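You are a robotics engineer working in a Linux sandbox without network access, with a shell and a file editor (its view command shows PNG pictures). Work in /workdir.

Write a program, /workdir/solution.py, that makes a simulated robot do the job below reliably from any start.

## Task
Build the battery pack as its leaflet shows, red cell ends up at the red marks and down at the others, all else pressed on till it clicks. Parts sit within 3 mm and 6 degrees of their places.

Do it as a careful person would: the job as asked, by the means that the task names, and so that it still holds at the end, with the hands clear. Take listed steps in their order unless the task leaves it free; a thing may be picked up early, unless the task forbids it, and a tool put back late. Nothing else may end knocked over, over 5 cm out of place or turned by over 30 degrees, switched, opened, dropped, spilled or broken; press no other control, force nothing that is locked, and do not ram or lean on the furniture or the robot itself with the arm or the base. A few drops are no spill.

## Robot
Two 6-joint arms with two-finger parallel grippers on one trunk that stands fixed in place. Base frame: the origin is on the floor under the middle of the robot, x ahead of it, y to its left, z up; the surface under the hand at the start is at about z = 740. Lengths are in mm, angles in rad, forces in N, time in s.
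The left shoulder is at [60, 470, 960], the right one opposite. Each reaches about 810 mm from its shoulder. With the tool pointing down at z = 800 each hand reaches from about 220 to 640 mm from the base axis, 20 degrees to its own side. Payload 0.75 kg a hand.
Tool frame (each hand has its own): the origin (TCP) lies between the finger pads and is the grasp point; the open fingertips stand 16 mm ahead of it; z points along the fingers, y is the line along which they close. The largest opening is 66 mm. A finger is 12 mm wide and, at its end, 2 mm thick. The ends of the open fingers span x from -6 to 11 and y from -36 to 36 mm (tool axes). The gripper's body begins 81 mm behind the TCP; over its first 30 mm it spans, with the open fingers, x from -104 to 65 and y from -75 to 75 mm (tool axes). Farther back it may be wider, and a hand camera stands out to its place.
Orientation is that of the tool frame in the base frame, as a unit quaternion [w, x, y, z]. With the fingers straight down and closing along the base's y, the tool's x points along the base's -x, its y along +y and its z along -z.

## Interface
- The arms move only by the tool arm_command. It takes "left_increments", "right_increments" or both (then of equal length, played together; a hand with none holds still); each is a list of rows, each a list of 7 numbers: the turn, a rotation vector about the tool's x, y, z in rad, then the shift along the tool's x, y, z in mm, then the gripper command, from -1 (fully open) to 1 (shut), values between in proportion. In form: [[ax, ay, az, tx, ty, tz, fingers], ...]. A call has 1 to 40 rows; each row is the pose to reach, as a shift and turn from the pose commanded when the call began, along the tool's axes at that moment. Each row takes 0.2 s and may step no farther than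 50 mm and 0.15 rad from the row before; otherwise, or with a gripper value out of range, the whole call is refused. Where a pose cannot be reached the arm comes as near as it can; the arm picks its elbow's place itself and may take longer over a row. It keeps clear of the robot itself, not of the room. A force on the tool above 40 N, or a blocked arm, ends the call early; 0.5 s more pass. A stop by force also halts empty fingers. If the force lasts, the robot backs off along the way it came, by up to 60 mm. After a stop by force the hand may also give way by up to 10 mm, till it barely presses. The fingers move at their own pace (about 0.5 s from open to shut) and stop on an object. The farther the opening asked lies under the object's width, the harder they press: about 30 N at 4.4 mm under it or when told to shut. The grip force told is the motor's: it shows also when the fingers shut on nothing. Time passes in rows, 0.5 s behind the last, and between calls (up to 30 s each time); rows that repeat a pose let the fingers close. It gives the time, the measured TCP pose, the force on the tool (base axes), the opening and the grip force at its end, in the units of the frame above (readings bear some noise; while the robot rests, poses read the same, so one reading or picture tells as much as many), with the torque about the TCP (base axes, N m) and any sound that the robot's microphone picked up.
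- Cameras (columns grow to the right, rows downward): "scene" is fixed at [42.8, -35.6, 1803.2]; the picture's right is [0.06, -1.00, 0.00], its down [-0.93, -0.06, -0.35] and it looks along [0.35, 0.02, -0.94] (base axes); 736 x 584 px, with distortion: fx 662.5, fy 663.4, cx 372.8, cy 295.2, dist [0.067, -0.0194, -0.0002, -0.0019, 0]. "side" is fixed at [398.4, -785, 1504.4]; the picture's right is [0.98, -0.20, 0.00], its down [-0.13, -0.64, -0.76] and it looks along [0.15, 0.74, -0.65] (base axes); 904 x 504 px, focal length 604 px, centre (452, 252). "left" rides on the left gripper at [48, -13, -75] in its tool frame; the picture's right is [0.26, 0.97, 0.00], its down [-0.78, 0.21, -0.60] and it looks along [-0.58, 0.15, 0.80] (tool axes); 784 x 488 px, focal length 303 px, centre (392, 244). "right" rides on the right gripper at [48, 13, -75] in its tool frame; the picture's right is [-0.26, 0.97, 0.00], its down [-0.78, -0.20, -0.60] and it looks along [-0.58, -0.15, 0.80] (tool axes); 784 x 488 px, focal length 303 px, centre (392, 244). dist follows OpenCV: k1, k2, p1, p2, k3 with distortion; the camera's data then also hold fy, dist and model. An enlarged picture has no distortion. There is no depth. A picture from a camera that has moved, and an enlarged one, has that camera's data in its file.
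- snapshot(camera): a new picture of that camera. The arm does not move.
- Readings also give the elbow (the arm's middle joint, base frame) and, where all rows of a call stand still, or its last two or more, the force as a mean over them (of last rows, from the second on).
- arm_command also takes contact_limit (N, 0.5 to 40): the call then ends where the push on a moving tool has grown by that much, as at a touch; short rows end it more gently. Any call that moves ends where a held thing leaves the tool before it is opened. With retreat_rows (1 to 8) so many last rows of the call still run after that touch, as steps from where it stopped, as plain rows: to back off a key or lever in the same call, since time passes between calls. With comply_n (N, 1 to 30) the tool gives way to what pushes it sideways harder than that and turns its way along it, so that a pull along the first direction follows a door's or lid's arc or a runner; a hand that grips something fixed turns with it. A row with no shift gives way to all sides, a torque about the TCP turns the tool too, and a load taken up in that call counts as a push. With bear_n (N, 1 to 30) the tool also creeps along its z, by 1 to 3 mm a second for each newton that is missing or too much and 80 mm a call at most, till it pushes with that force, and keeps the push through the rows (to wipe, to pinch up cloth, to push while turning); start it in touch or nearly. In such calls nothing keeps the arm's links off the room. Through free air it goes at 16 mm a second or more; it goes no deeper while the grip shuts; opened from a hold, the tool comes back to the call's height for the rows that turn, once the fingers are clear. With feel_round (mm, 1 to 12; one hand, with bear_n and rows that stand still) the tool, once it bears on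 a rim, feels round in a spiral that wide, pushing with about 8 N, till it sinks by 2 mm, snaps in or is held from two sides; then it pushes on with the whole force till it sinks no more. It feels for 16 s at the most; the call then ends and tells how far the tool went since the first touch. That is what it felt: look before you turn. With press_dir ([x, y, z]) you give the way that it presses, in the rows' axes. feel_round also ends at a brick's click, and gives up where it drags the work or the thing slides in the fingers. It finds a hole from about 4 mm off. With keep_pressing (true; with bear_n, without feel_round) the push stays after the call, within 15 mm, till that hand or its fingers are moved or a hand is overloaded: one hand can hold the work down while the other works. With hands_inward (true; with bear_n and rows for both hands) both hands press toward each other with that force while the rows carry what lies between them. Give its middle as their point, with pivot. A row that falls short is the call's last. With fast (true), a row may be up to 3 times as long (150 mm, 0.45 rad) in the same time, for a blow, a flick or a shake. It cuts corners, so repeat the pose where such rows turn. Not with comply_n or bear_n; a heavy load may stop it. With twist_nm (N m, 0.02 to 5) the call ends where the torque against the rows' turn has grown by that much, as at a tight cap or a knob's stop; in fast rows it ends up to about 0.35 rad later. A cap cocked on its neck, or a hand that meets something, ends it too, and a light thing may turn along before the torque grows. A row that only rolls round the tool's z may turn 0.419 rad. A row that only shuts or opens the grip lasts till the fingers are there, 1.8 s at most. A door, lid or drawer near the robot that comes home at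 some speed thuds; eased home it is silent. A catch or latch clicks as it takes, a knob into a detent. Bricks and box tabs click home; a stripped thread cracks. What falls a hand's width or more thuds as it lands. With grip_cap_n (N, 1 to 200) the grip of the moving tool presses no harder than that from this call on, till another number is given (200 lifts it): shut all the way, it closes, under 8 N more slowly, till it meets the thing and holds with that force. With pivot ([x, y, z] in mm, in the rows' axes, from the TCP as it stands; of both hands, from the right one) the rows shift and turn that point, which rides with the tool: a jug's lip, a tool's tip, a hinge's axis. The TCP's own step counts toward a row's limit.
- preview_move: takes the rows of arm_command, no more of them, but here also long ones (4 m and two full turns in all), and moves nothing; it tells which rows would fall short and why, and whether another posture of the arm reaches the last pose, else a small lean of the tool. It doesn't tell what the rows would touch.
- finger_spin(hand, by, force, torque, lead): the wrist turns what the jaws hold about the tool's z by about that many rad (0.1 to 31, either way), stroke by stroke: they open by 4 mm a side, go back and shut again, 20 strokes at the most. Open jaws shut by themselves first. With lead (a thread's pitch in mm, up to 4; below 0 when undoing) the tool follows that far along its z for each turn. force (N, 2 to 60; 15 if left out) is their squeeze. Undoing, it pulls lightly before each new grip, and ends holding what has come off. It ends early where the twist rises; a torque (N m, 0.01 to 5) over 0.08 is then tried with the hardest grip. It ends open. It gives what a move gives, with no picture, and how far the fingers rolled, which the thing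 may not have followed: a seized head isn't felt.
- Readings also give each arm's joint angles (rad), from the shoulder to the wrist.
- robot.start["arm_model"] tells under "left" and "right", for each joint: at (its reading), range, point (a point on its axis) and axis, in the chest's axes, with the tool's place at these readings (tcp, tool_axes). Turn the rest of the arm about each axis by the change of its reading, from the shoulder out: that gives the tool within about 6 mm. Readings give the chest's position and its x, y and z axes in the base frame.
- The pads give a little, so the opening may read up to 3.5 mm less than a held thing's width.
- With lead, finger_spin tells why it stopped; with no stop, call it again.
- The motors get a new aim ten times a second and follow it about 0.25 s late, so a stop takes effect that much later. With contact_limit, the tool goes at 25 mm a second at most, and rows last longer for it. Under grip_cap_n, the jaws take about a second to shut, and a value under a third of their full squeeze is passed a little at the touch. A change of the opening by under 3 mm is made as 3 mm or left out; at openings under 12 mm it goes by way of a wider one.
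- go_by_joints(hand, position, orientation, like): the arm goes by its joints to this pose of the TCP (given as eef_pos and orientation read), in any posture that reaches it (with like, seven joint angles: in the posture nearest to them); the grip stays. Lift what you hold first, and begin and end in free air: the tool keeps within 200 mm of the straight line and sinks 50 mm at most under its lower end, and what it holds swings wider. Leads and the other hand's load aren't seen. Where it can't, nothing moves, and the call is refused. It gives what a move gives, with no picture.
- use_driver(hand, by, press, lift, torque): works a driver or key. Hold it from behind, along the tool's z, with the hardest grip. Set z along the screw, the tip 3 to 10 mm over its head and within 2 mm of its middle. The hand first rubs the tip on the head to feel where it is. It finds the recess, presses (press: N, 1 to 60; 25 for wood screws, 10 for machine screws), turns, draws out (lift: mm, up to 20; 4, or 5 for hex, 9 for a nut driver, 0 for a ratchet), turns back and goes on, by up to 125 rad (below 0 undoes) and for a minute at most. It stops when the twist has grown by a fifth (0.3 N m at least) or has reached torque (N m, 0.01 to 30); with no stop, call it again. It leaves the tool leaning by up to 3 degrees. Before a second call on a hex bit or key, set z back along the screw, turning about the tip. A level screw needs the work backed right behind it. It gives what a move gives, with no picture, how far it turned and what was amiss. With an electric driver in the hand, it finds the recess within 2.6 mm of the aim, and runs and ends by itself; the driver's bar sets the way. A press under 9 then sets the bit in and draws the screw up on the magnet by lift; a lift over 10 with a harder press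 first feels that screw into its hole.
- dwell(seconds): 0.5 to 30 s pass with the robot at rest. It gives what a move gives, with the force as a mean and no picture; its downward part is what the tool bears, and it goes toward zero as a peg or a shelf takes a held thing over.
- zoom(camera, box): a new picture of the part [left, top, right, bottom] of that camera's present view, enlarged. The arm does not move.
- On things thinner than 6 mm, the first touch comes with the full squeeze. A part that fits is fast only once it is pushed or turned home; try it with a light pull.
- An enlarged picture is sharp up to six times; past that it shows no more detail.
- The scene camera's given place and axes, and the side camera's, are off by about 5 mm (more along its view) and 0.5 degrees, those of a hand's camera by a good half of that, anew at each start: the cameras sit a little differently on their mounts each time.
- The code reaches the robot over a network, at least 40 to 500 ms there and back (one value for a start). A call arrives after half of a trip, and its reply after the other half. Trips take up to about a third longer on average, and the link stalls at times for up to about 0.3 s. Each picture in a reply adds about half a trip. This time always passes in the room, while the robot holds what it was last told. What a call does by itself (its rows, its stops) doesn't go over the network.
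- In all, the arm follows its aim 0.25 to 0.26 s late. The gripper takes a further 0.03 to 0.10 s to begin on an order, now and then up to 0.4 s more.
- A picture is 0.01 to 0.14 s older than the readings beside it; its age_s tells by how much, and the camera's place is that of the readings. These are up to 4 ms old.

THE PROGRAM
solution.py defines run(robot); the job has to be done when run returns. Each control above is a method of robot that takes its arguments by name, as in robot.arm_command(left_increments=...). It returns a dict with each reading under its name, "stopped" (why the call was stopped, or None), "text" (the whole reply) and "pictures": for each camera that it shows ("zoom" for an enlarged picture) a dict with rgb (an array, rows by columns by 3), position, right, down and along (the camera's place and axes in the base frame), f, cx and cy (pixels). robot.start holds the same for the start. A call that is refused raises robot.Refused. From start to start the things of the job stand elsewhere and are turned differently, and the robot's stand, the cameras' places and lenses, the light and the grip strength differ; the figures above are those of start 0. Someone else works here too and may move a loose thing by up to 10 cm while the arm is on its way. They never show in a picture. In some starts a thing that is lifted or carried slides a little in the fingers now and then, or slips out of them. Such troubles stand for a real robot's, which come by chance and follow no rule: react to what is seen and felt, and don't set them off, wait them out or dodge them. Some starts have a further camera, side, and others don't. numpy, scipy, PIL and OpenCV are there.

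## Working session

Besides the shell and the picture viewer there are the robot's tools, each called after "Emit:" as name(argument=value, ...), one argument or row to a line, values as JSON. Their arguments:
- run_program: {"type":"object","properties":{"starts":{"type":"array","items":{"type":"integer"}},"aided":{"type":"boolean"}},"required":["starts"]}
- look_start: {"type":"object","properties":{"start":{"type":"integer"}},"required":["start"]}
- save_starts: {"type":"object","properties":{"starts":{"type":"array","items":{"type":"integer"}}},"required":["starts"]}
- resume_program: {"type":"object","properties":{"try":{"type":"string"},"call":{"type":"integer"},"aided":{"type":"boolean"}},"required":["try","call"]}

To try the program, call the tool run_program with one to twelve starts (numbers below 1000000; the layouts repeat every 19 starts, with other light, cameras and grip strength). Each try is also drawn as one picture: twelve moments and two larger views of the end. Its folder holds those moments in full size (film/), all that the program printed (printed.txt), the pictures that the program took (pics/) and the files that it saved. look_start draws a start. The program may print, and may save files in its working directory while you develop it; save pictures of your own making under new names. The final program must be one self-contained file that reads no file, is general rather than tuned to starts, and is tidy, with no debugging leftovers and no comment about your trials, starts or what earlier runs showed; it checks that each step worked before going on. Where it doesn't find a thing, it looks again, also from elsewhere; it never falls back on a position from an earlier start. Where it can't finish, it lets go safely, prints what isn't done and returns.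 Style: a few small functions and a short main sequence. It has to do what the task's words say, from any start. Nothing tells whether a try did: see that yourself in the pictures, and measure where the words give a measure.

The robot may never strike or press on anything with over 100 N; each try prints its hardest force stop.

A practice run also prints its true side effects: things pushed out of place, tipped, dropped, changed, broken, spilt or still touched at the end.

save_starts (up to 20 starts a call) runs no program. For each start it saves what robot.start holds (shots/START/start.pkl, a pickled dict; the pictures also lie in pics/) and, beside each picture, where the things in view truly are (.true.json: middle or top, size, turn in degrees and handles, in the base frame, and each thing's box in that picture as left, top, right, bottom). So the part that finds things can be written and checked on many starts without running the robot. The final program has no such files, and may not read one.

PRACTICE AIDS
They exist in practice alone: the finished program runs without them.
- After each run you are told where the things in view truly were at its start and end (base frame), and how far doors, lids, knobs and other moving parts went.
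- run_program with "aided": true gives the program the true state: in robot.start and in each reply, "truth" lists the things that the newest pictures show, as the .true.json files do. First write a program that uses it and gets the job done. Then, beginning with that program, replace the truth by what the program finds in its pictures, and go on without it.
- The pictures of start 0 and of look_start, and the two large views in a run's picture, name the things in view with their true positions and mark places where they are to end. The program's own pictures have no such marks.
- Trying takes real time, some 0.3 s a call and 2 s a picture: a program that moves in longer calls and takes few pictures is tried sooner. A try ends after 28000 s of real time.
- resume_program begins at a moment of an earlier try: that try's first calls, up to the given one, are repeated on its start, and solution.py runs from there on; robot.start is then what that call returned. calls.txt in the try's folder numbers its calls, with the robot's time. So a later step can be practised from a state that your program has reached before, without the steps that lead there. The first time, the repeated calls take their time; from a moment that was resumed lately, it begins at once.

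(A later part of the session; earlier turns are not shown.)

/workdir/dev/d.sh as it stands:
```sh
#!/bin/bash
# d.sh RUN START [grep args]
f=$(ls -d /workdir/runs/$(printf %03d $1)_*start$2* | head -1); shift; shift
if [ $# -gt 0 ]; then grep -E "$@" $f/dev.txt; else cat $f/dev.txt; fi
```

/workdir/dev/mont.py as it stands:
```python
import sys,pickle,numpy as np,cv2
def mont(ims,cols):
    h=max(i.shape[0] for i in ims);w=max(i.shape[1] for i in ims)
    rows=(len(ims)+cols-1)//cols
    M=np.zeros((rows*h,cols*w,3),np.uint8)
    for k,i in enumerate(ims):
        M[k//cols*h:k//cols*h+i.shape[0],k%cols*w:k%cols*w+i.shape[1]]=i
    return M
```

```bash
cd /workdir && cat src/e_arm.py src/f_plan.py
```

```text
# ---------------------------------------------------------------- the arms

UPPER, FORE, WRIST = np.array([60., 0, 300]), 300, 199.7
LOW = np.array([-3.05, -1.81, .04, -3.05, -1.83, -3.05])
HIGH = np.array([3.05, 1.22, 3.1, 3.05, 2.19, 3.05])
FLANGE = ON_X[:3, :3]
STIFFNESS = np.array([100, 280, 250, 62, 100, 12])  # of the joints, N m per rad
SAG = .011  # how far the shoulder hangs under its aim, at most, on the way down
PATIENCE = 7  # how far the aim sinks without the tool before that counts as held up
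FIRM = 34  # the hardest push, in N
WEIGHTS = np.array([30, 30, 30, 1, 1, 1])  # of turns against shifts


def about(axis, angles):
    return Rotation.from_rotvec(np.multiply.outer(angles, axis).reshape(-1, 3)).as_matrix().reshape(np.shape(angles) + (3, 3))


def hand_pose(at, heading, lean, roll=0):
    """A tool that leans from straight down toward a heading; with no roll the camera is on its lower side."""
    return pose(about(Z, heading) @ about(Y, np.pi - lean) @ about(Z, roll), at)


def facing(point, heading, lean, roll, distance):
    """A tool that points at a point from some way off; its camera then sees the point clear of the fingers."""
    return hand_pose(point, heading, lean, roll) @ shift(z=-distance)


def aimed(T, point):
    """A tool pose turned about the wrist till it points at a point."""
    wrist = apply(T, -WRIST * Z)
    return pose(np.cross(T[:3, 2], unit(point - wrist)), wrist) @ pose(at=-wrist) @ T


def fingers(width):
    def ring(z, x0, x1, y0, y1):
        return rect(x1 - x0, y1 - y0, z) + [(x0 + x1) / 2, (y0 + y1 + width) / 2, 0]
    middle = ring(-25, -18, 21, 3.8, 17.5)
    finger = solid(middle, ring(16, -1.4, 8.65, 0, 1.5)) + solid(ring(-76, -20, 20, 5, 26), ring(-48, -27, 27, 5, 27), middle)
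    return finger + finger.at(np.diag([1, -1, 1, 1]))


def lattice(*spans):
    return np.array(list(itertools.product(*(np.linspace(a, b, 2 + int((b - a) / (8 if b == 75 else 20))) for a, b in spans))))


HOUSING = [((-20, 19), (-75, 75), (-99, -76)), ((-115, -38), (-22, 22), (-140, -97)),
           ((35, 65), (-26, 26), (-93, -70)), ((-38, 38), (-35, 35), (-220, -110))]
GRIPPER = sum((box(x1 - x0, y1 - y0, *z).at(shift((x0 + x1) / 2)) for (x0, x1), (y0, y1), z in HOUSING), NOTHING)
BODY = np.vstack([lattice(*spans) for spans in HOUSING])
HAND = np.vstack([BODY, fingers(66).corners()])
NARROW = 14  # the opening of a hand that looks


class Link:
    """The robot's latest readings, and how many clicks it has heard."""

    def __init__(self, robot):
        self.robot, self.reply, self.clicks = robot, robot.start, 0

    def call(self, control, **arguments):
        """Use a control that gives readings. Tells whether it fell short."""
        self.reply = getattr(self.robot, control)(**arguments)
        self.clicks += "snap" in self.reply.get("heard", "")
        return bool(self.reply["stopped"]) or "out of reach" in self.reply["text"]


class Arm:
    """One arm. Poses are true ones: the readings are corrected by what calibration found."""

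    def __init__(self, link, hand):
        self.link, self.robot, self.hand, self.side = link, link.robot, hand, 1 if hand == "left" else -1
        self.shoulder = np.array([60, 470 * self.side, 960])
        self.errors = np.zeros(12)  # of the joints' zeros, then of the camera's mount
        self.opening, self.load, self.halted = 66, NOTHING, False
        self.aim, self.lens = self.reading(), link.reply["pictures"][hand]
        self.mount = inv(self.aim) @ camera_pose(self.lens)
        self.home = hand_pose((290, 540 * self.side, 1000), 0, 0)

    def forward(self, q):
        q, s = np.moveaxis(q, -1, 0), -self.side
        upper = about(Z, s * q[0]) @ about(Y, q[1])
        fore = upper @ about(Y, q[2] - np.pi / 2)
        T = np.zeros(q.shape[1:] + (4, 4)) + np.eye(4)
        T[..., :3, :3] = fore @ about(X, s * q[3]) @ about(Y, q[4]) @ about(X, s * q[5]) @ FLANGE
        T[..., :3, 3] = self.shoulder + upper @ UPPER + FORE * fore[..., 0] + WRIST * T[..., :3, 2]
        return T

    def inverse(self, T):
        """Joint angles for tool poses, and by how many millimetres the arm could reach farther."""
        wrist, s, upper = T[..., :3, 3] - WRIST * T[..., :3, 2] - self.shoulder, -self.side, norm(UPPER)
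        far = norm(wrist, axis=-1)
        waist, rise = np.arctan2(wrist[..., 1], wrist[..., 0]), np.arcsin(wrist[..., 2] / far)
        up, down = (np.arccos(((a * a + far * far - b * b) / (2 * a * far)).clip(-1, 1)) for a, b in ((upper, FORE), (FORE, upper)))
        lift = np.arctan2(UPPER[2], UPPER[0]) - rise - up
        M = about(Y, rise - down) @ about(Z, -waist) @ T[..., :3, :3] @ FLANGE.T
        q = [s * waist, lift, down - rise - lift + np.pi / 2, s * np.arctan2(M[..., 1, 0], -M[..., 2, 0]),
             np.arccos(M[..., 0, 0].clip(-1, 1)), s * np.arctan2(M[..., 0, 1], M[..., 0, 2])]
        return np.stack(q, -1), upper + FORE - far

    def ease(self, T):
        """How far tool poses are from the arm's limits: 0 is just usable, 1 is comfortable."""
        q, spare = self.inverse(T)
        q = q - self.errors[:6]
        limits = np.minimum(q - LOW, HIGH - q).min(-1)
        return np.min([(spare - 6) / 35, (limits - .08) / .25, (q[..., 4] - .2) / .4], 0).clip(None, 1)

    def read(self, name):
        return self.link.reply[f"{self.hand}_{name}"]

    def reading(self):
        return pose(Rotation.from_quat(np.roll(self.read("orientation"), -1)).as_matrix(), self.read("eef_pos"))

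    def joints(self):
        return np.delete(self.read("joint angles"), 2)

    def width(self):
        return self.read("width")

    def corrected(self, reading, q):
        return reading @ inv(self.forward(q)) @ self.forward(q + self.errors[:6])

    def tool(self):
        return self.corrected(self.reading(), self.joints())

    def camera(self, picture, q):
        return self.corrected(camera_pose(picture) @ inv(self.mount), q) @ self.mount @ untwist(self.errors[6:])

    def look(self, point, radius):
        """An enlarged view of what is within some millimetres of a point."""
        whole = View(self.lens, self.tool() @ self.mount @ untwist(self.errors[6:]))
        half = (whole.size / whole.size[1] * max(radius * whole.scale(point) * 1.15, 41)).clip(None, whole.size / 2)
        middle = whole.project(point).clip(half, whole.size - half)
        frame = np.r_[middle - half, middle + half].astype(int).tolist()
        picture = self.robot.zoom(camera=self.hand, box=frame)["pictures"]["zoom"]
        view = View(picture, self.camera(picture, self.joints()), fingers(self.width()).at(self.tool()))
        view.picture, view.fingers, view.gripper = picture, view.screen, GRIPPER.at(self.tool())
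        return view

    def heading(self, point):
        return np.arctan2(*(point - self.shoulder)[1::-1])

    def swing(self, q, tries=3):
        """Go by the joints, in halves where the robot refuses the whole way."""
        T = self.forward(q)
        try:
            self.halted = self.link.call(
                "go_by_joints", hand=self.hand, position=T[:3, 3].tolist(), like=np.insert(q, 2, 0).tolist(),
                orientation=np.roll(Rotation.from_matrix(T[:3, :3]).as_quat(), 1).tolist())
        except self.robot.Refused:
            if not tries:
                raise Setback("the way is refused")
            self.swing((self.joints() + q) / 2, tries - 1)
            self.swing(q, tries - 1)
        self.aim = self.reading() if self.halted else T

    def settle(self):
        """Wait till the arm has stopped swaying."""
        for _ in range(4):
            before = self.read("eef_pos")
            self.link.call("dwell", seconds=.5)
            if norm(np.subtract(self.read("eef_pos"), before)) < 1.5:
                break

    def travel(self, T, heights):
        """Go to a pose in free air, by way of a higher one where the height map asks for it."""
        start, end = self.joints() + self.errors[:6], self.inverse(T)[0]
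        if norm(twist(inv(self.aim) @ self.forward(end - self.errors[:6]))) < 1e-3:
            return
        points, heights = np.vstack([BODY, (fingers(self.opening) + self.load).corners()]), grown(heights, 8)
        for lift in (0, .1, .2, .3, .45):
            via = (start + end) / 2 - np.eye(6)[1] * lift
            room = clearance(self.forward(np.vstack([np.linspace(start, via, 12), np.linspace(via, end, 12)])), points, heights)
            if room.min() > min(25, room[0] - 3, room[-1] - 3):
                break
        for q in [via, end] if lift else [end]:
            self.swing(q - self.errors[:6])
            if self.halted:
                raise Setback(f"the {self.hand} arm was stopped on its way")
        self.settle()

    def glide(self, aim, step=30, hold=0):
        """Command a straight move of at most step millimetres a row, with the fingers at the set opening."""
        move = twist(inv(self.aim) @ aim)
        count = min(int(max(norm(move[:3]) / .12, norm(move[3:]) / step)) + 1, 40 - hold)
        rows = [[*(move * min(k / count, 1)).tolist(), 1 - self.opening / 33] for k in range(1, count + hold + 1)]
        self.halted = self.link.call("arm_command", **{self.hand + "_increments": rows})
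        self.aim = self.reading() if self.halted else aim

    def move(self, T):
        """Go straight to a pose, without making up for friction."""
        self.glide(self.forward(self.inverse(T)[0] - self.errors[:6]))

    def set_fingers(self, opening):
        self.opening = min(opening, 66)
        self.glide(self.aim, hold=2)

    def miss(self, T, point):
        return between(self.tool(), T, point)

    def levers(self, point):
        """How each joint turns the tool and shifts a point that rides with it."""
        poses = self.forward(self.joints() + self.errors[:6] + 1e-4 * np.eye(7)[:, :6])
        return np.array([between(poses[6], T, point) for T in poses[:6]]).T / 1e-4

    def bend(self, step):
        self.glide(self.forward(self.inverse(self.aim)[0] + step), 10)

    def sink(self, miss, point, drop, rough):
        """One step down. Shoulder and elbow never turn back, as friction would hold them; fine steps steer by the wrist alone."""
        levers = self.levers(point)
        step = np.linalg.solve(levers, np.r_[np.zeros(5), -drop])
        slack = self.joints()[1] - self.inverse(self.aim)[0][1] - SAG
        if rough:
            least = np.minimum(step, 0) - [1, 0, 0, 1, 1, 1]
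            step = lsq_linear(levers * WEIGHTS[:, None], np.r_[miss[:5], -drop] * WEIGHTS, (least, np.inf), "bvls").x
        elif norm(miss[3:5]) > .5:
            step += steering(levers, .7 * miss[3:5])
        elif slack < .003:
            return self.glide(raised(self.aim, -drop), 10)
        step[1] += max(slack, 0)
        self.bend(step)

    def lower(self, T, point=TIP, stop=0, gate=0, tolerance=.8):
        """Come down to some height over a pose, passing the gate's height only when well over the place.

        Gives the height left, which is more than asked where something holds the tool up.
        """
        waits = lost = 0
        for _ in range(50):
            miss = self.miss(T, point)
            left, side = -miss[5], norm(miss[3:5])
            held_up = lost > PATIENCE and self.read("ft_force")[2] > 5.5
            if left < stop + (2 if stop > gate else .6) or held_up or self.halted:
                break
            ahead = left - gate if left > gate - 2 else 2 * left
            drop = min(max(ahead / 3, 2), left - stop + lost / 2, 20)
            if left < gate + .3 or lost > 4 and left < gate + 4:
                miss[:5] = 0
            elif left < gate + 4.5 and side > tolerance and waits < 8:
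                drop, waits = 0, waits + 1
            self.sink(miss, point, drop, left > gate + (5 if norm(miss[:3]) > 1.5 * DEG else 18))
            sunk = left + self.miss(T, point)[5]
            lost = max(lost + drop - sunk, 0) / (1 + (sunk > 1))
        return -self.miss(T, point)[5]

    def press(self, T, point, pace):
        """Push straight down toward a pose, harder by pace newtons a step, till something clicks; then ease off.

        The soft arm is braced so that its force is upright while it is held up, and its way while it sinks.
        """
        lag, clicks = self.inverse(self.aim)[0] - self.joints(), self.link.clicks
        before, steered = self.miss(T, point), np.zeros(2)
        for _ in range(int(45 / pace)):
            miss, levers = self.miss(T, point), self.levers(point)
            if self.link.clicks > clicks or self.halted or self.read("ft_force")[2] > FIRM - pace or miss[5] > 4:
                break
            push = -pace * levers[5] / 1000 / STIFFNESS
            slide = np.linalg.solve(levers, np.eye(6)[5] * (levers[5] @ push))
            sinking = np.clip((miss[5] - before[5]) / pace, 0, 1)
            steer = (steered + .5 * miss[3:5] * (norm(miss[3:5]) > .4)).clip(-3, 3) - steered
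            self.bend(push + sinking * (slide - push) + steering(levers, steer))
            before, steered = miss, steered + steer
        self.glide(self.forward(self.joints() + lag), 20)

    def rise(self, height):
        """Go straight up: the shoulder's friction is taken up first, so that the tool does not stray."""
        self.glide(self.forward(self.joints() - [0, .035, .008, 0, 0, 0]), 12)
        self.glide(raised(self.aim, height), 12)


def steering(levers, sideways):
    """The turns of the wrist's joints that shift a point sideways."""
    return np.r_[0, 0, 0, np.linalg.lstsq(levers[:5, 3:] * WEIGHTS[:5, None], np.r_[0, 0, 0, sideways], rcond=None)[0]]


def between(now, T, point):
    """The turn, and the shift of a point that rides along, from one pose to another."""
    return np.r_[twist(T @ inv(now))[:3], apply(T, point) - apply(now, point)]


class Setback(Exception):
    """A step did not work out."""


def clearance(tools, points, heights):
    """For each tool pose, how high the lowest of its points is over a height map."""
    to_grid = np.diag([.5, .5, 1, 1]) @ shift(*-GRID[0, 0])
    rows, points = np.float32(to_grid @ tools), np.float32(np.c_[points, np.ones(len(points))].T)
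    lowest = [np.zeros(0)]
    for k in range(0, len(rows), 256):
        i, j, z = (rows[k:k + 256, axis] @ points for axis in range(3))
        lowest.append((z - cv2.remap(heights, j, i, cv2.INTER_NEAREST, borderMode=cv2.BORDER_REPLICATE)).min(1))
    return np.concatenate(lowest)


def calibration_poses(arm, point, heights, count=8):
    """Poses that look at a point with the wrist turned in many ways."""
    poses = np.array([facing(point, arm.heading(point) + a * DEG, lean * DEG, roll * DEG, distance) for a, lean, roll, distance
                      in itertools.product((-50, -25, 0, 25, 50), (20, 35, 50, 65), range(0, 360, 45), (130, 170, 220))])
    poses = poses[(arm.ease(poses) > .2) & (clearance(poses, HAND, grown(heights, 25)) > 25)]
    joints = arm.inverse(poses)[0] * [1, 1, 1, 1, 2, 1]
    chosen = [joints[:, 5].argmin()]
    while len(chosen) < count:
        chosen.append(norm(joints[:, None] - joints[chosen], axis=2).min(1).argmax())
    return poses[sorted(chosen, key=lambda i: joints[i, 5])]


class Shot:
    """Where one picture shows the holder, as seen from the camera."""

    def __init__(self, arm, holder):
        self.arm, self.view, self.q = arm, arm.look(holder.middle(), 75), arm.joints()
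        turned = [holder.T @ pose(Z * a * DEG) for a in range(-8, 9, 2)]
        self.measure(sweep([self.view], HOLDER.shape, turned, 50, 5, self.view.T[:3, :2].T), (4, 3, 2, 1.5, 1, .6, .4))

    def measure(self, guesses, reaches):
        loose = spread(6, 20)
        T, self.quality, info = best_fit(refine([self.view], HOLDER.shape, G, G, loose, reaches) for G in guesses)
        self.seen = inv(self.view.T) @ T
        self.weight = np.linalg.cholesky(inv(inv(info + loose) + inv(spread(.12, .12)))).T

    def miss(self, T):
        return twist(inv(self.arm.camera(self.view.picture, self.q) @ self.seen) @ T)

    def look_again(self, T):
        self.view.T = self.arm.camera(self.view.picture, self.q)
        self.measure([T, self.view.T @ self.seen], (1.5, 1, .6, .4))


def calibrate(arms, holder, heights):
    """Find each arm's joint and camera errors, and the holder's true pose, from many views of the holder."""
    shots = []
    for arm in arms:
        for T in calibration_poses(arm, holder.middle(), heights):
            arm.travel(T, heights)
            shots.append(Shot(arm, holder))
        arm.travel(arm.home, heights)
    first, x = level(holder.T), np.zeros(27)
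    sigma = np.r_[np.tile(np.r_[np.array([.6, .6, .6, 2, 2, 2.5, .3, .3, .3]) * DEG, 2.5, 2.5, 5], 2), 2 * DEG, 15, 15]

    def residuals(x):
        arms[0].errors, arms[1].errors, (yaw, dx, dy) = np.split(x * sigma, [12, 24])
        holder.T = first @ pose(Z * yaw, (dx, dy, 0))
        return np.concatenate([shot.weight @ shot.miss(holder.T) for shot in shots if shot.quality > .5] + [x])

    for loss in ("linear", "soft_l1", "soft_l1"):
        x = least_squares(residuals, x, loss=loss, f_scale=2, max_nfev=50).x
        residuals(x)
        for shot in shots:
            shot.look_again(holder.T)
    for arm in arms:
        if sum(shot.arm is arm and shot.quality > .5 and norm(shot.miss(holder.T)[3:]) < 2 for shot in shots) < 6:
            arms[0].errors = arms[1].errors = np.zeros(12)
            raise Setback(f"the {arm.hand} camera's views of the holder disagree")
# ---------------------------------------------------------------- choosing grips

PLAY = 4  # how far each open finger stands off the part
NEVER = -np.inf


def raised(T, height):
    T = np.array(T)
    T[..., 2, 3] += height
    return T


@functools.cache
def finger_points(width):
    shut, wide = fingers(width), fingers(min(width + 2 * PLAY, 66))
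    points = np.vstack([shut.edges[::2, :3], wide.edges[::2, :3]])
    return np.vstack([points[points[:, 2] > 8], points[points[:, 2] <= 8][::3], wide.corners()])


def overhead(tools, kind, grips, ceiling):
    """The tool poses, raised till hand and part are clear of everything on the table."""
    parts = tools @ inv(grips)
    lowest = np.minimum((BODY @ tools[..., 2, :3, None])[..., 0].min(-1) + tools[..., 2, 3],
                        (kind.corners @ parts[..., 2, :3, None])[..., 0].min(-1) + parts[..., 2, 3])
    return raised(tools, (ceiling - lowest).clip(20))


class Options:
    """Poses of a part at one end of a move, with a score for each arm, pose and grip.

    Gaps tell how far over a pose the fingers have to stay.
    """

    def __init__(self, kind, poses, scores, gaps):
        self.kind, self.poses, self.scores, self.gaps = kind, poses, scores, gaps

    def best(self):
        """The best score for each arm and grip."""
        return self.scores.max(1)

    def joined(self, other, count):
        """For each of so many places, the best score of a move between it and the other end."""
        return (self.scores + other.best()[:, None]).max((0, 2)).reshape(count, -1).max(1)


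class Room:
    """What is in the way of a hand, as height maps with narrow and wide margins, and the tool poses that failed."""

    def __init__(self, arms, heights, failed=()):
        self.arms, self.heights, self.failed = arms, heights, failed
        self.ceiling = heights[abs(GRID[..., 0] - 415) < 215].max() + 22
        self.narrow, self.fair, self.wide = (grown(heights, r) for r in (1, 3, 8))

    def rate(self, kind, places, wanted=True, slack=0):
        """The options for holding a part at any of these places."""
        poses = (np.reshape(places, (-1, 1, 4, 4)) @ kind.turns).reshape(-1, 4, 4)
        tools = poses[:, None] @ kind.grips
        scores, gaps = np.full((len(self.arms),) + tools.shape[:2], NEVER), np.zeros(tools.shape[:2])
        usable = wanted & (tools[..., 2, 2] < -.2) & (abs(tools[..., 2, 1]) < (.14 if kind is CELL else .6))
        for width in np.unique(kind.widths):
            index = np.argwhere(usable & (kind.widths == width))
            T = tools[tuple(index.T)]
            above = overhead(T, kind, kind.grips[index[:, 1]], self.ceiling)
            ease = np.array([np.minimum(arm.ease(T), arm.ease(above) + .15)
                             - 9 * (abs(arm.inverse(T)[0] - arm.inverse(above)[0]).max(-1) > 1.2) for arm in self.arms])
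            keep = ease.max(0) > 0
            index, T, ease, points = index[keep], T[keep], ease[:, keep], finger_points(width)
            gap = (1 - np.minimum(clearance(T, points, self.narrow), clearance(T, BODY, self.fair) - 4)).clip(0)
            keep = gap <= slack
            index, T, ease, gap = index[keep], raised(T[keep], gap[keep]), ease[:, keep], gap[keep]
            score = (1.5 * np.sqrt(ease.clip(0)) - gap / 15 - .5 * T[:, 2, 2] - 3 * T[:, 2, 1] ** 2 + kind.merits[index[:, 1]]
                     + clearance(T, points, self.fair).clip(-6, 3) / 8 + clearance(T, BODY, self.wide).clip(-10, 25) / 35)
            for F in self.failed:
                alike = (((T[:, :3, :3] * F[:3, :3]).sum((1, 2)) - 1) / 2).clip(0) ** 8
                score -= 1.5 * alike * (norm(T[:, :3, 3] - F[:3, 3], axis=1) < 30)
            scores[(slice(None), *index.T)] = np.where(ease > 0, score, NEVER)
            gaps[tuple(index.T)] = gap
        return Options(kind, poses, scores, gaps)

    def ways_to_take(self, thing):
        """The options for taking a part up somehow, kept to the best few hundred grips."""
        for kind in (thing.kind, thing.kind.askew(thing.T)):
            scores = self.rate(kind, thing.T).best().max(0)
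            if scores.max() > 2.2:
                break
        best = np.argsort(-scores)[:300]
        return self.rate(kind.held_by(kind.grips[best], kind.widths[best], kind.merits[best]), thing.T)

    def free_places(self, kind, barred):
        """For each way that a part may lie, the roomiest places on the mat: to the right, in the middle and to the left."""
        distance = 2 * cv2.distanceTransform(np.uint8((self.heights == MAT) & ~barred), cv2.DIST_L2, 5)
        spots, places = GRID[::6, ::6][distance[::6, ::6] > 10], []
        low, high = kind.corners.min(0), kind.corners.max(0)
        for turn in (turn for rest in kind.stable for turn in yaws(kind, rest, 30)):
            poses = np.array([kind.lying(turn, 0, 0, MAT)] * len(spots))
            poses[:, :2, 3] += spots
            room = clearance(np.diag([1, 1, 0, 1]) @ poses, lattice(*zip(low, high)), -distance)
            for y in (-200, -30, 140):
                fit = (room > 10) & (abs(spots[:, 1] - y) < 90)
                if fit.any():
                    places.append(poses[fit][(room.clip(0, 45) - abs(spots[:, 0] - 410) / 8)[fit].argmax()])
        return places


class Plan:
    """An arm and its grip for one move, and the part's pose at both ends as that grip takes it."""

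    def __init__(self, arms, thing, here, there, final=True):
        total = here.best() + there.best()
        a, g = np.unravel_index(total.argmax(), total.shape)
        i, j = here.scores[a, :, g].argmax(), there.scores[a, :, g].argmax()
        self.thing, self.final, self.score, self.arm = thing, final, total[a, g], arms[a]
        self.grip, self.width = here.kind.grips[g], here.kind.widths[g]
        self.start, self.end, self.gap = here.poses[i], there.poses[j], there.gaps[j, g]

    def tool(self):
        """The tool's pose at the end."""
        return self.end @ self.grip

    def nose(self):
        """The part's leading point, in the tool frame."""
        return apply(inv(self.tool()), [*self.end[:2, 3], apply(self.end, self.thing.kind.corners)[:, 2].min()])

    def height(self):
        """How high the part now is over its end."""
        return -self.arm.miss(self.tool(), self.nose())[5]


def relay(thing, room, barred, there=None):
    """A move that lays a part down on a free place, where it can be taken up in a way that suits the options there."""
    here, places = room.ways_to_take(thing), np.array(room.free_places(thing.kind, barred) or [thing.T])
    inward, onward = (room.rate(end.kind, places, end.best().max(0) > NEVER).joined(end, len(places))
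                      for end in (here, there or here))
    onward = onward.clip(0)
    best = (inward + onward + 2 * np.minimum(inward, onward)).argmax()
    plan = Plan(room.arms, thing, here, room.rate(here.kind, places[best]), False)
    plan.score = min(inward[best], onward[best]) - 2
    return plan
```

```bash
cd /workdir && cat src/d_scene.py dev/x0.py dev/head.py
```

```text
# ---------------------------------------------------------------- the table, as the scene camera shows it

# log red/green, log blue/green and log brightness, each against the mat's, and their spreads
COLOURS = dict(mat=(0, 0, -.1, .09, .08, .3), wood=(.38, -.4, 0, .07, .09, .25), white=(.22, -.15, .48, .06, .07, .2),
               black=(.22, -.12, -.65, .06, .07, .45), yellow=(.38, -.88, .05, .12, .2, .4),
               green=(-.45, -.4, -.4, .25, .15, .35), red=(1.2, -.15, -.3, .35, .15, .35))
GRID = np.stack(np.meshgrid(np.arange(170., 800, 2), np.arange(-520., 520, 2), indexing="ij"), -1)
TRUNK = np.float32(np.where(abs(GRID[..., 1]) < 370, 852 * (GRID[..., 0] < 180), 900 * (GRID[..., 0] < 190)))
RAIL, FIXTURE = 22, 20  # how high the tray's end rails and its rings and stands are, over the mat


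def cell_of(points):
    """Where points lie in the grid of the height maps."""
    return ((np.asarray(points)[..., :2] - GRID[0, 0]) / 2 + .5).astype(int).clip(0, np.array(GRID.shape[:2]) - 1)


def heights_at(heights, points):
    at = cell_of(points)
    return heights[at[..., 0], at[..., 1]]


def with_shape(heights, shape):
    """A height map with a shape put on it."""
    heights = heights.copy()
    for corners, _, _ in shape.solids:
        layer = cv2.fillConvexPoly(np.zeros_like(heights), cv2.convexHull(cell_of(corners)[:, ::-1].astype(np.int32)),
                                   float(corners[:, 2].max()))
        np.maximum(heights, layer, out=heights)
    return heights


def grown(image, radius):
    return cv2.dilate(image, cv2.getStructuringElement(cv2.MORPH_ELLIPSE, (2 * radius + 1,) * 2))


def opened(mask, size):
    return cv2.morphologyEx(mask.astype(np.uint8), cv2.MORPH_OPEN, np.ones((size, size)))


def hull_of(mask, least):
    """The convex hull round all patches of a mask that have so many pixels."""
    _, labels, stats, _ = cv2.connectedComponentsWithStats(mask)
    points = cv2.findNonZero(mask * (stats[labels, cv2.CC_STAT_AREA] >= least))
    return np.zeros_like(mask) if points is None else cv2.fillConvexPoly(np.zeros_like(mask), cv2.convexHull(points), 1)


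def panorama(robot):
    """The work area in one picture, put together from enlarged ones."""
    whole = View(robot.snapshot(camera="scene")["pictures"]["scene"])
    uv = whole.project(list(itertools.product((220, 730), (-450, 450), (TABLE, TABLE + 80))))
    low, high, tile = uv.min(0).clip(0), uv.max(0).clip(None, whole.size), whole.size // 4
    counts = np.ceil((high - low - 6) / (tile - 6)).astype(int)
    corners = itertools.product(*(np.linspace(a, b, n).astype(int) for a, b, n in zip(low, high - tile, counts)))
    return stitch([robot.zoom(camera="scene", box=np.r_[corner, corner + tile].tolist())["pictures"]["zoom"]
                   for corner in corners])


def stitch(tiles):
    f = tiles[0]["f"]
    spans = np.array([(np.outer((0, 1), tile["rgb"].shape[1::-1]) - (tile["cx"], tile["cy"])) * f / tile["f"] for tile in tiles])
    low = spans.min((0, 1))
    width, height = (spans.max((0, 1)) - low).astype(int)
    rgb = np.full((height, width, 3), 110, np.uint8)
    for tile, span in zip(tiles, spans):
        k = f / tile["f"]
        cv2.warpAffine(tile["rgb"], np.c_[k * np.eye(2), span[0] - low + (k - 1) / 2], (width, height), rgb,
                       cv2.INTER_LINEAR, cv2.BORDER_TRANSPARENT)
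    return dict(tiles[0], rgb=rgb, cx=-low[0], cy=-low[1])


def colour_odds(rgb, mat):
    """For each colour, how likely each pixel has it."""
    tone = np.log((cv2.blur(rgb, (3, 3)) + np.float32(10)) / (np.float32(mat) + 10))
    traits = tone[..., 0] - tone[..., 1], tone[..., 2] - tone[..., 1], tone.mean(2).clip(-1)
    odds = {name: (1 + sum(((t - c[i]) / c[i + 3]) ** 2 for i, t in enumerate(traits)) / 6) ** -4 for name, c in COLOURS.items()}
    total = sum(odds.values()) + .005
    return {name: o / total for name, o in odds.items()}


def level(T):
    """The nearest pose that stands on the mat."""
    return pose(Z * twist(T)[2], (*T[:2, 3], MAT))


def shapes(things):
    return sum((thing.shape() for thing in things), NOTHING)


class Thing:
    """A part and its pose. It is perched when it was last seen loose on the pack."""

    def __init__(self, kind, T):
        self.kind, self.T, self.perched = kind, T, False

    def shape(self):
        return self.kind.shape.at(self.T)

    def middle(self):
        return apply(self.T, self.kind.middle)


class Survey:
    """One look over the table: the ground, the fixtures on it, and a search for parts."""

    def __init__(self, picture, correction):
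        self.see(View(picture, correction @ camera_pose(picture)))
        odds = colour_odds(self.plan(self.view.rgb, MAT), self.mat_colour)
        _, labels, stats, _ = cv2.connectedComponentsWithStats(opened(odds["mat"] > .6, 3))
        middle, size, angle = cv2.minAreaRect(GRID[labels == 1 + stats[1:, cv2.CC_STAT_AREA].argmax()].astype(np.float32))
        tray = pose(Z * (angle + 90 * (size[0] < size[1])) * DEG, (*middle, 0))
        self.ground = with_shape(np.full(GRID.shape[:2], TABLE, np.float32), box(max(size), min(size) + 4, 0, MAT).at(tray))
        rails = row(box(14, min(size) + 8, 0, MAT + RAIL), (max(size) / 2 + 6,), (-max(size) / 2 - 6,))
        wood = opened(colour_odds(self.plan(self.view.rgb, MAT + FIXTURE / 2), self.mat_colour)["wood"] > .5, 2)
        wood = cv2.morphologyEx(wood, cv2.MORPH_CLOSE, np.ones((7, 7))) * (-grown(-self.ground, 10) == MAT)
        leaflet = hull_of(opened(odds["white"] > .5, 2) * (self.ground == TABLE) * (GRID[..., 0] > middle[0]), 400)
        self.fixed = with_shape(np.maximum(self.ground + FIXTURE * wood + 4 * np.cumsum(leaflet, 0, np.float32), TRUNK), rails.at(tray))
        dark = (odds["black"] + odds["mat"] > .4) & (self.ground == TABLE)
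        self.table = (leaflet + opened(dark, 20) == 0) & (abs(GRID[..., 0] - 480) < 240) & (abs(GRID[..., 1] - middle[1]) < max(size) / 2 + 110)

    def see(self, view):
        """Search in this view from now on."""
        self.view, self.cover = view, view.screen
        plan = self.plan(view.rgb, MAT).astype(float)
        self.mat_colour = np.median(plan[(plan[..., 2] > 1.15 * plan[..., 0]) & (plan[..., 1] > 1.1 * plan[..., 0])], 0)
        self.odds = colour_odds(view.rgb, self.mat_colour)

    def plan(self, image, height):
        """The picture laid onto the grid at some height."""
        points = np.dstack([GRID, np.full(GRID.shape[:2], height)])
        return cv2.remap(cv2.blur(image, (3, 3)), self.view.project(points).astype(np.float32), None, cv2.INTER_LINEAR)

    def blobs(self, kind, taken, count):
        """The likeliest places of patches with the kind's colour and size."""
        patch = np.vstack([corners for corners, _, colour in kind.shape.solids if colour == kind.colour])
        size = np.sort(np.ptp(patch, axis=0))
        height = MAT + size[1] / 2
        tint = self.odds[kind.colour] + self.odds["red"] * (kind is CELL)
        odds = -grown(-grown(self.plan(tint * ~taken, height) * self.table, 1), 1)
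        inner, outer = (cv2.blur(odds, (int(n) // 2 | 1,) * 2) for n in (.8 * size[1], 1.5 * size[2] + 10))
        score = inner - outer
        tops = np.argwhere((score >= grown(score, int(size[1] / 3))) & (score > .1))
        tops = tops[np.argsort(-score[tuple(tops.T)])[:count]]
        return [np.r_[GRID[i, j], height] for i, j in tops], patch.mean(0)

    def colour_match(self, thing, taken):
        """How well the picture has the thing's colours inside its outline, and not around it."""
        view, shape = self.view.around(thing.middle(), norm(thing.kind.size)), thing.shape()
        u, v = (self.view.centre - view.centre).round().astype(int)
        window = np.s_[v:v + view.size[1], u:u + view.size[0]]
        canvas, free = view.paint(shape), ~taken[window]
        shares = [self.odds[colour][window][(canvas == i) & free] for i, (_, _, colour) in enumerate(shape.solids) if colour]
        sizes = np.sqrt([share.size for share in shares]) + 1e-6
        inside = sum(share.sum() / size for share, size in zip(shares, sizes)) / sizes.sum()
        inside *= min(2.5 * free[canvas >= 0].sum() / ((canvas >= 0).sum() + 1), 1)
        rim = (grown(np.uint8(canvas >= 0), 7) > grown(np.uint8(canvas >= 0), 2)) & free
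        return max(inside - self.odds[thing.kind.colour][window][rim].sum() / (rim.sum() + 1), 0)

    def examine(self, kind, point, anchor, taken):
        """The best score and pose for a part whose anchor shows at this point."""
        view, results = self.view.around(point, norm(kind.size) + 15), []
        for rest in kind.rests:
            guesses = []
            for turn in yaws(kind, rest):
                T = kind.lying(turn, *point[:2], heights_at(self.ground, point) + kind.stand)
                at = apply(T, anchor)
                guesses.append(pose(at=view.cast(view.project(point), at[2]) - at) @ T)
            for T, quality in match_resting(view, kind.shape, guesses, 5 + kind.size.max() / 3, 1):
                results.append((2 * np.sqrt(quality * self.colour_match(Thing(kind, T), taken)), T))
        return max(results, key=lambda result: result[0])

    def find(self, kind, count, others, doubts=(), least=.8):
        """Up to count parts of a kind that are not among the other things, the clearest first.

        Doubts are places where a closer look has shown nothing.
        """
        found, known = [], {}
        while len(found) < count:
            there = shapes(others + found)
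            self.view.screen, filled = self.cover + there, with_shape(0 * self.ground, there)
            taken = grown(self.view.paint(self.view.screen), 3) >= 0
            points, anchor = self.blobs(kind, taken, 8)
            best, thing = least, None
            for point in map(tuple, points):
                if point not in known:
                    known[point] = self.examine(kind, np.array(point), anchor, taken)
                score, T = known[point]
                score -= .2 * sum(norm(apply(T, kind.middle) - place) < 15 for place in doubts)
                if score > best and not heights_at(filled, apply(T, .6 * kind.corners + .4 * kind.middle)).any():
                    best, thing = score, Thing(kind, T)
                if best > 1.2:
                    break
            if not thing:
                break
            found.append(thing)
            known = {point: result for point, result in known.items() if norm(point - thing.middle()) > 60}
        self.view.screen = self.cover
        return found


def yaws(kind, rest, step=0):
    """The turns about the vertical that a part lying this way may have, so many degrees apart."""
    alike = len(kind.turns) if abs(rest[2, 2]) > .9 else 1
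    return [pose(Z * a) @ rest for a in np.arange(0, 2 * np.pi / alike, (step or (15 if kind.size.max() < 100 else 5)) * DEG)]


def match_resting(view, shape, guesses, radius, give):
    """Fit the best few guesses for a resting shape; give is how unsure its height and tilt are."""
    info = spread(np.array([give, give, 10]), np.array([5, 5, give]))
    return [refine([view], shape, T, T, info)[:2] for T in sweep([view], shape, guesses, radius, 3)]


def match_leaning(view, thing):
    """Fit guesses for a part that leans on something: a small one may be turned any way."""
    kind, middle = thing.kind, thing.middle()
    count, share = (2000, 1) if kind.size.max() < 70 else (200, .08)
    guesses = [pose(turn, middle) @ pose(at=-middle) @ thing.T for turn in share * Rotation.random(count, 0).as_rotvec()]
    return [refine([view], kind.shape, T, T, spread(15, 8), (4, 2.5, 1.6, 1, .6, .4))[:2]
            for T in sweep([view], kind.shape, guesses, 15, count // 40)]



# ================= dev
import pickle, time
LOG=[];NOW=[0];real_run=run
class Spy:
    def __init__(s,r,n=0): s.r=r;s.start=r.start;s.Refused=r.Refused;s.n=n;s.m=0
    def __getattr__(s,name):
        def f(**k):
            s.m+=1
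            try: r=getattr(s.r,name)(**k)
            except s.Refused as e: LOG.append((s.n,'refused '+name,k,dict(text=str(e)),s.m));log('refused',name,str(e)[:100]);raise
            s.n+=1;LOG.append((s.n,name,k,{a:b for a,b in r.items() if a!='pictures'},s.m));NOW[0]=r.get('t',NOW[0])
            if r.get('stopped') or 'out of reach' in r['text']: log('!! stopped',name,r.get('stopped'),'reach'*('out of reach' in r['text']))
            if 'heard:' in r['text']: log('   heard',r['text'].partition('heard:')[2].split('\n')[0][:50])
            return r
        return f
np.set_printoptions(suppress=True,linewidth=200,precision=1)
def fmt(T): v=twist(T);return '%s %s'%((v[:3]/DEG).round(1),v[3:].round(1))
def desc(T): return 'lean%.0f head%.0f cam%s tiltY%.0f'%(np.degrees(np.arccos(-T[2,2])),np.degrees(np.arctan2(T[1,2],T[0,2])),'up' if T[2,0]>.2 else 'dn' if T[2,0]<-.2 else 'side',np.degrees(np.arcsin(T[2,1])))
KINDS={k.name:k for k in(HOLDER,LID,BOARD,CELL,BLOCK,FUSE,GAUGE,BUTTON)}
def save(job,plan=None):
    pk=lambda ts:[(t.kind.name,t.T) for t in ts]
    d=dict(n=job.robot.n,arms=[{k:v for k,v in a.__dict__.items() if k in('errors','opening','aim','mount')} for a in job.arms],holder=job.holder.T,built=pk(job.built),loose=pk(job.loose),
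       correction=job.correction,site=job.site)
    if plan: d['plan']=dict(plan.__dict__,arm=job.arms.index(plan.arm),thing=job.things().index(plan.thing))
    else: d['survey']={k:getattr(job.survey,k) for k in('ground','fixed','table')}
    pickle.dump(d,open('state%d.pkl'%d['n'],'wb'))
def load(robot,path):
    import types
    d=pickle.load(open(path,'rb'));robot.n=d['n'];job=Job.__new__(Job);job.robot=robot;job.arms=[];job.failed=[];job.doubts=[];job.stands=NOTHING
    st=pickle.load(open('/workdir/shots/0/start.pkl','rb'))
    job.link=Link(types.SimpleNamespace(start=st));job.link.robot=robot
    for h,a in zip(('left','right'),d['arms']):
        arm=Arm(job.link,h);arm.__dict__.update(a);job.arms.append(arm)
    r=robot.start if 'left_width' in robot.start else robot.r.dwell(seconds=.5)
    if r is not robot.start: robot.n+=1
    job.link.reply=r
    up=lambda ts:[Thing(KINDS[n],T) for n,T in ts]
    job.holder=Thing(HOLDER,d['holder']);job.built=up(d['built']);job.loose=up(d['loose']);job.correction=d['correction'];job.site=d.get('site',d['holder']);job.survey=types.SimpleNamespace(**d['survey'])
    return job
def dev_main(robot): real_run(robot)
def run(robot):
    robot=Spy(robot)
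    try: dev_main(robot)
    except Exception:
        import traceback;t=traceback.format_exc();log(t);print(t.strip().split('\n')[-1][:150])
    finally: pickle.dump(LOG,open('log.pkl','wb'))
def overlay(view,items,text=''):
    im=(255*(view.rgb[:,:,::-1]/255)**.7).astype(np.uint8).copy();keep=view.screen
    for k,(shape,T,screen) in enumerate(items):
        view.screen=keep if screen is None else screen
        _,uv,n,l=view.edges(shape,T);t=n@[[0,-1],[1,0]]*l[:,None]*.2
        for a,b in zip(uv-t,uv+t): cv2.line(im,tuple((a*16).astype(int)),tuple((b*16).astype(int)),[(255,0,255),(0,255,0),(255,255,0)][k%3],1,cv2.LINE_AA,4)
    view.screen=keep;cv2.putText(im,'%d %s'%(view.m,text),(5,18),0,.6,(0,0,255),2);cv2.imwrite('o%03d.jpg'%view.m,im)
def log(*a):
    with open('dev.txt','a') as f: f.write(' '.join(map(str,(LOG[-1][0] if LOG else '','%ds'%NOW[0],*a)))+'\n')
def wrap(cls,name,after,before=None):
    f=getattr(cls,name)
    def g(*a,**k):
        n0=len(LOG);b=before(*a,**k) if before else None
        try: r=f(*a,**k)
        except Setback as e: log(name,'SETBACK',e);raise
        after(r,b if before else len(LOG)-n0,*a,**k);return r
    setattr(cls,name,g)
def _take(p,n,job,*a): log('TAKEN',p.thing.kind.name,p.arm.hand,'final' if p.final else 'relay','%.1f'%p.score,'w',p.width,p.arm.width(),desc(p.start@p.grip),p.start[:3,3].round(),'->',desc(p.end@p.grip),p.end[:3,3].round(),'tip',apply(p.grip,TIP));save(job,p)
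wrap(Job,'take',_take)
def _look(r,n,arm,*a): r.m=LOG[-1][4]
wrap(Arm,'look',_look)
wrap(Arm,'sink',lambda r,n,arm,miss,point,drop,rough:open('sink.txt','a').write('%s %s %s drop %.1f %s F %s %s\n'%(LOG[-1][0],miss[:3]/DEG,miss[3:],drop,'R'*bool(rough),arm.read('ft_force'),arm.link.reply.get('heard',''))))
wrap(Arm,'lower',lambda r,n,arm,T,point=TIP,*a,**k:log('   lower',n,arm.miss(T,point)[:3]/DEG,arm.miss(T,point)[3:],arm.read('ft_force')))
def _press(r,n,arm,T,point,pace):
    ls=[l[3] for l in LOG[len(LOG)-n:] if 't' in l[3]];p=np.array(ls[-1][arm.hand+'_eef_pos'])
    log('   press',n,'F',max(l[arm.hand+'_ft_force'][2] for l in ls),'miss',arm.miss(T,point)[:3]/DEG,arm.miss(T,point)[3:])
    open('sink.txt','a').write('%s press '%LOG[-1][0]+' '.join('%s%.0f'%(np.array(l[arm.hand+'_eef_pos'])-p,l[arm.hand+'_ft_force'][2]) for l in ls)+'\n')
wrap(Arm,'press',_press)
def _locate(r,T,job,thing,view): log('  locate',thing.kind.name,'q%.2f'%r,thing.middle(),'moved',between(T,thing.T,thing.kind.middle)*[57,57,57,1,1,1],[view.m]);overlay(view,[(thing.kind.shape,thing.T,None)],'locate')
wrap(Job,'locate',_locate,lambda job,thing,view:thing.T)
def _sight(r,b,job,views,thing,*a):
    base=job.base(thing.kind)
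    log('  sight q%.2f'%r,'part',between(b[0],thing.T,thing.kind.middle)*[57,57,57,1,1,1],'pack',between(b[1],job.holder.T,HOLDER.middle)*[57,57,57,1,1,1],[v.m for v in views])
    pickle.dump(dict(views=[(v.m,T) for v,T in zip(views,b[2])],hands=[(a.tool(),a.width()) for a in job.arms],holder=b[1],kind=thing.kind.name,T=b[0],args=a,n=len(job.built),back=[v.back for v in views],after=(thing.T,job.holder.T,[v.T for v in views])),open('sight%d.pkl'%views[0].m,'wb'))
    for v in views: overlay(v,[(thing.kind.shape,v.back@thing.T,v.screen+base.shape()),(base.kind.shape,base.T,v.screen+thing.shape())],'sight')
wrap(Job,'sight',_sight,lambda job,views,thing,*a:(thing.T,job.holder.T,[v.T for v in views]))
wrap(Job,'inspect',lambda r,n,job,arm,thing,seat,*a:log('  inspect',fmt(inv(job.holder.T@seat)@thing.T)))
wrap(Job,'push_home',lambda r,n,job,thing:log('  PUSHED',r.hand,desc(r.tool())))
wrap(Job,'confirm',lambda r,n,job,arm,thing,*a:log('BUILT',len(job.built),thing.kind.name))
wrap(Job,'lay_down',lambda r,n,job,p:log('LAID',p.thing.kind.name,p.thing.middle()))
def _stock(r,n,job): log('STOCK holder',fmt(job.holder.T),*['%s%s'%(t.kind.name[:2],t.middle().round().astype(int)) for t in job.loose]);save(job)
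wrap(Job,'take_stock',_stock)
_cal=calibrate
def calibrate(arms,holder,heights):
    try: _cal(arms,holder,heights)
    except Setback as e: log('calibrate SETBACK',e);raise
    log('CALIBRATED',*[a.errors*np.r_[[57.3]*9,1,1,1] for a in arms],fmt(holder.T))
wrap(Job,'search_by_hand',lambda r,n,job:log('SEARCHED',[job.missing(k) for k in PARTS]),lambda job:log('SEARCH',[job.missing(k) for k in PARTS]))
wrap(Job,'find_plugs',lambda r,T,job,view,lid:log('  plugs',(job.holder.T-T)[:2,3],'lid',fmt(inv(job.holder.T@STEPS[-3][1])@lid.T)),lambda job,view,lid:job.holder.T)
for _n in('insert','fit','put_away','clear_the_back','get_ready'): wrap(Job,_n,lambda *a,**k:0)
```

```bash
cd /workdir && bash d.sh 31 57 | sed -n '1,400p' | awk '$1>=340 && $1<=470' | cut -c1-210
```

```text
348 453s    lower 16 [ 0.5  0.4 -0.3] [-1.8  0.9 -0.7] [-7.2, 7.7, 11.5]
354 459s   sight q0.76 part [-0.2 -0.1  1.3  1.3 -1.1  0.5] pack [-0.1 -0.1 -0.1  1.  -0.8 -0.2] [357, 356]
354 459s   inspect [-0.1  0.1  1.4] [ 0.2 -0.4  0.7]
354 459s BUILT 3 cell
359 468s   locate cell q0.71 [496.2  97.3 784.7] moved [-0.3  0.6  3.2  2.   1.5  1.1] [362]
363 473s    lower 3 [-0.3  0.3 -0. ] [ -0.4   0.6 -27.4] [-1.8, -1.0, 2.5]
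371 480s    lower 7 [-0.  -0.8 -0.1] [1.  1.1 3.6] [-7.0, -8.0, 2.7]
374 486s TAKEN cell right final 5.5 w 18.4 16.6 lean45 head60 camdn tiltY-0 [494.  96. 783.] -> lean45 head-1 camdn tiltY0 [527. -22. 788.] tip [ 0.  -2.4 14.5]
381 494s   sight q0.63 part [-0.3 -0.   0.5 -2.   0.4  0.9] pack [-0.1  0.3  0.  -0.1 -1.5 -0.4] [384, 383]
385 500s    lower 4 [ 0.4 -0.3  0.3] [  0.7   1.7 -47.7] [-0.1, 0.0, 1.3]
387 500s   sight q0.56 part [ 0.1 -1.   0.   2.   0.3  1.3] pack [-0.3  0.1 -0.5 -0.2  0.7  0.4] [390, 389]
394 509s    lower 7 [-0.3  0.5 -1. ] [ -1.5  -0.2 -41.5] [-6.7, -5.4, 8.9]
398 511s   sight q0.69 part [-0.5  2.1  1.7 -2.9 -0.2 -0.7] pack [ 0.3 -0.3  0.1 -0.4 -0.2 -0.1] [401, 400]
407 523s    lower 9 [-0.1 -0.4 -0.3] [ -0.2  -0.6 -12.5] [0.8, 0.7, 2.8]
413 529s   sight q0.17 part [0.3 0.3 1.1 0.9 1.3 1.5] pack [-0.1 -0.   0.2 -0.3 -1.  -0.9] [416, 415]
420 537s   sight q0.33 part [-0.1  0.7 -1.8 -0.3  2.   2.2] pack [ 0.2 -0.1 -0.2  0.3  1.8  1.2] [423, 419, 422]
422 543s inspect SETBACK the cell is not in its place
422 543s confirm SETBACK the cell is not in its place
422 543s insert SETBACK the cell is not in its place
422 543s fit SETBACK the cell is not in its place
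436 549s STOCK holder [  0.   0. -91.] [515.6 -21.8 751. ] li[ 473 -327  780] bo[ 471 -212  766] ce[648 122 749] ce[572 243 784] ce[554  97 784] ce[552 192 784] ce[550 287 784] ce[491 286 784] te[314  53 765] f
439 567s   locate cell q0.77 [574.  247.4 785.5] moved [ 0.3 -0.1 -2.5  2.4  3.9  2. ] [442]
442 569s   locate cell q0.75 [574.2 247.5 785.9] moved [-0.  -0.   1.7  0.2  0.1  0.4] [445]
446 574s    lower 3 [ 0.1 -0.  -0.1] [ -0.2  -0.2 -28.7] [1.2, 0.3, 3.3]
453 580s    lower 6 [-0.   0.2 -0.5] [ 0.7 -0.4 -0.6] [-3.4, 1.3, 3.2]
456 585s TAKEN cell left final 5.2 w 18.4 16.8 lean37 head-67 camup tiltY-0 [574. 247. 785.] -> lean38 head-31 camup tiltY-0 [526. -22. 788.] tip [-0.  -2.3 18.5]
456 585s refused go_by_joints it found no way there; nothing moved
458 589s refused go_by_joints it found no way there; nothing moved
465 598s   sight q0.74 part [-0.1 -0.1 -1.8  0.1 -0.2  1. ] pack [ 0.2  0.1  0.  -0.2  0.1  0.6] [470, 469]
467 603s    lower 2 [0.7 1.2 0.4] [ -4.    2.1 -65.1] [5.0, -6.0, 13.5]
```

```bash
cd /workdir && cat dev/o.py | head -30; python dev/o.py 31:57 3 0.6 416 415 423 419 422 401
```

```text
import sys,cv2,glob,pickle
sys.path.insert(0,'/workdir/dev')
from mont import mont
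d=sorted(glob.glob('/workdir/runs/%03d_*'%int(sys.argv[1].split(':')[0])+('start%s*'%sys.argv[1].split(':')[1] if ':' in sys.argv[1] else '')))[0]
cols=int(sys.argv[2]);sc=float(sys.argv[3]);ims=[]
L=pickle.load(open(d+'/log.pkl','rb'));files=sorted(glob.glob(d+'/pics/*_zoom.png'),key=lambda f:int(f.split('/')[-1].split('_')[0]));Z=dict(zip([l[4] for l in L if l[1]=='zoom'][::-1],files[::-1]))
for n in sys.argv[4:]:
    f=(n[-1]!='r' and glob.glob(d+'/o%03d.jpg'%int(n))) or [Z[int(n.rstrip('r'))]]
    im=cv2.imread(f[0])
    if f[0].endswith('png'): im=(255*(im/255)**.7).astype('uint8');cv2.putText(im,n,(5,18),0,.6,(0,0,255),2)
    ims.append(cv2.resize(im,None,fx=sc,fy=sc,interpolation=cv2.INTER_AREA))
cv2.imwrite('/workdir/v/a.png',mont(ims,cols))
```

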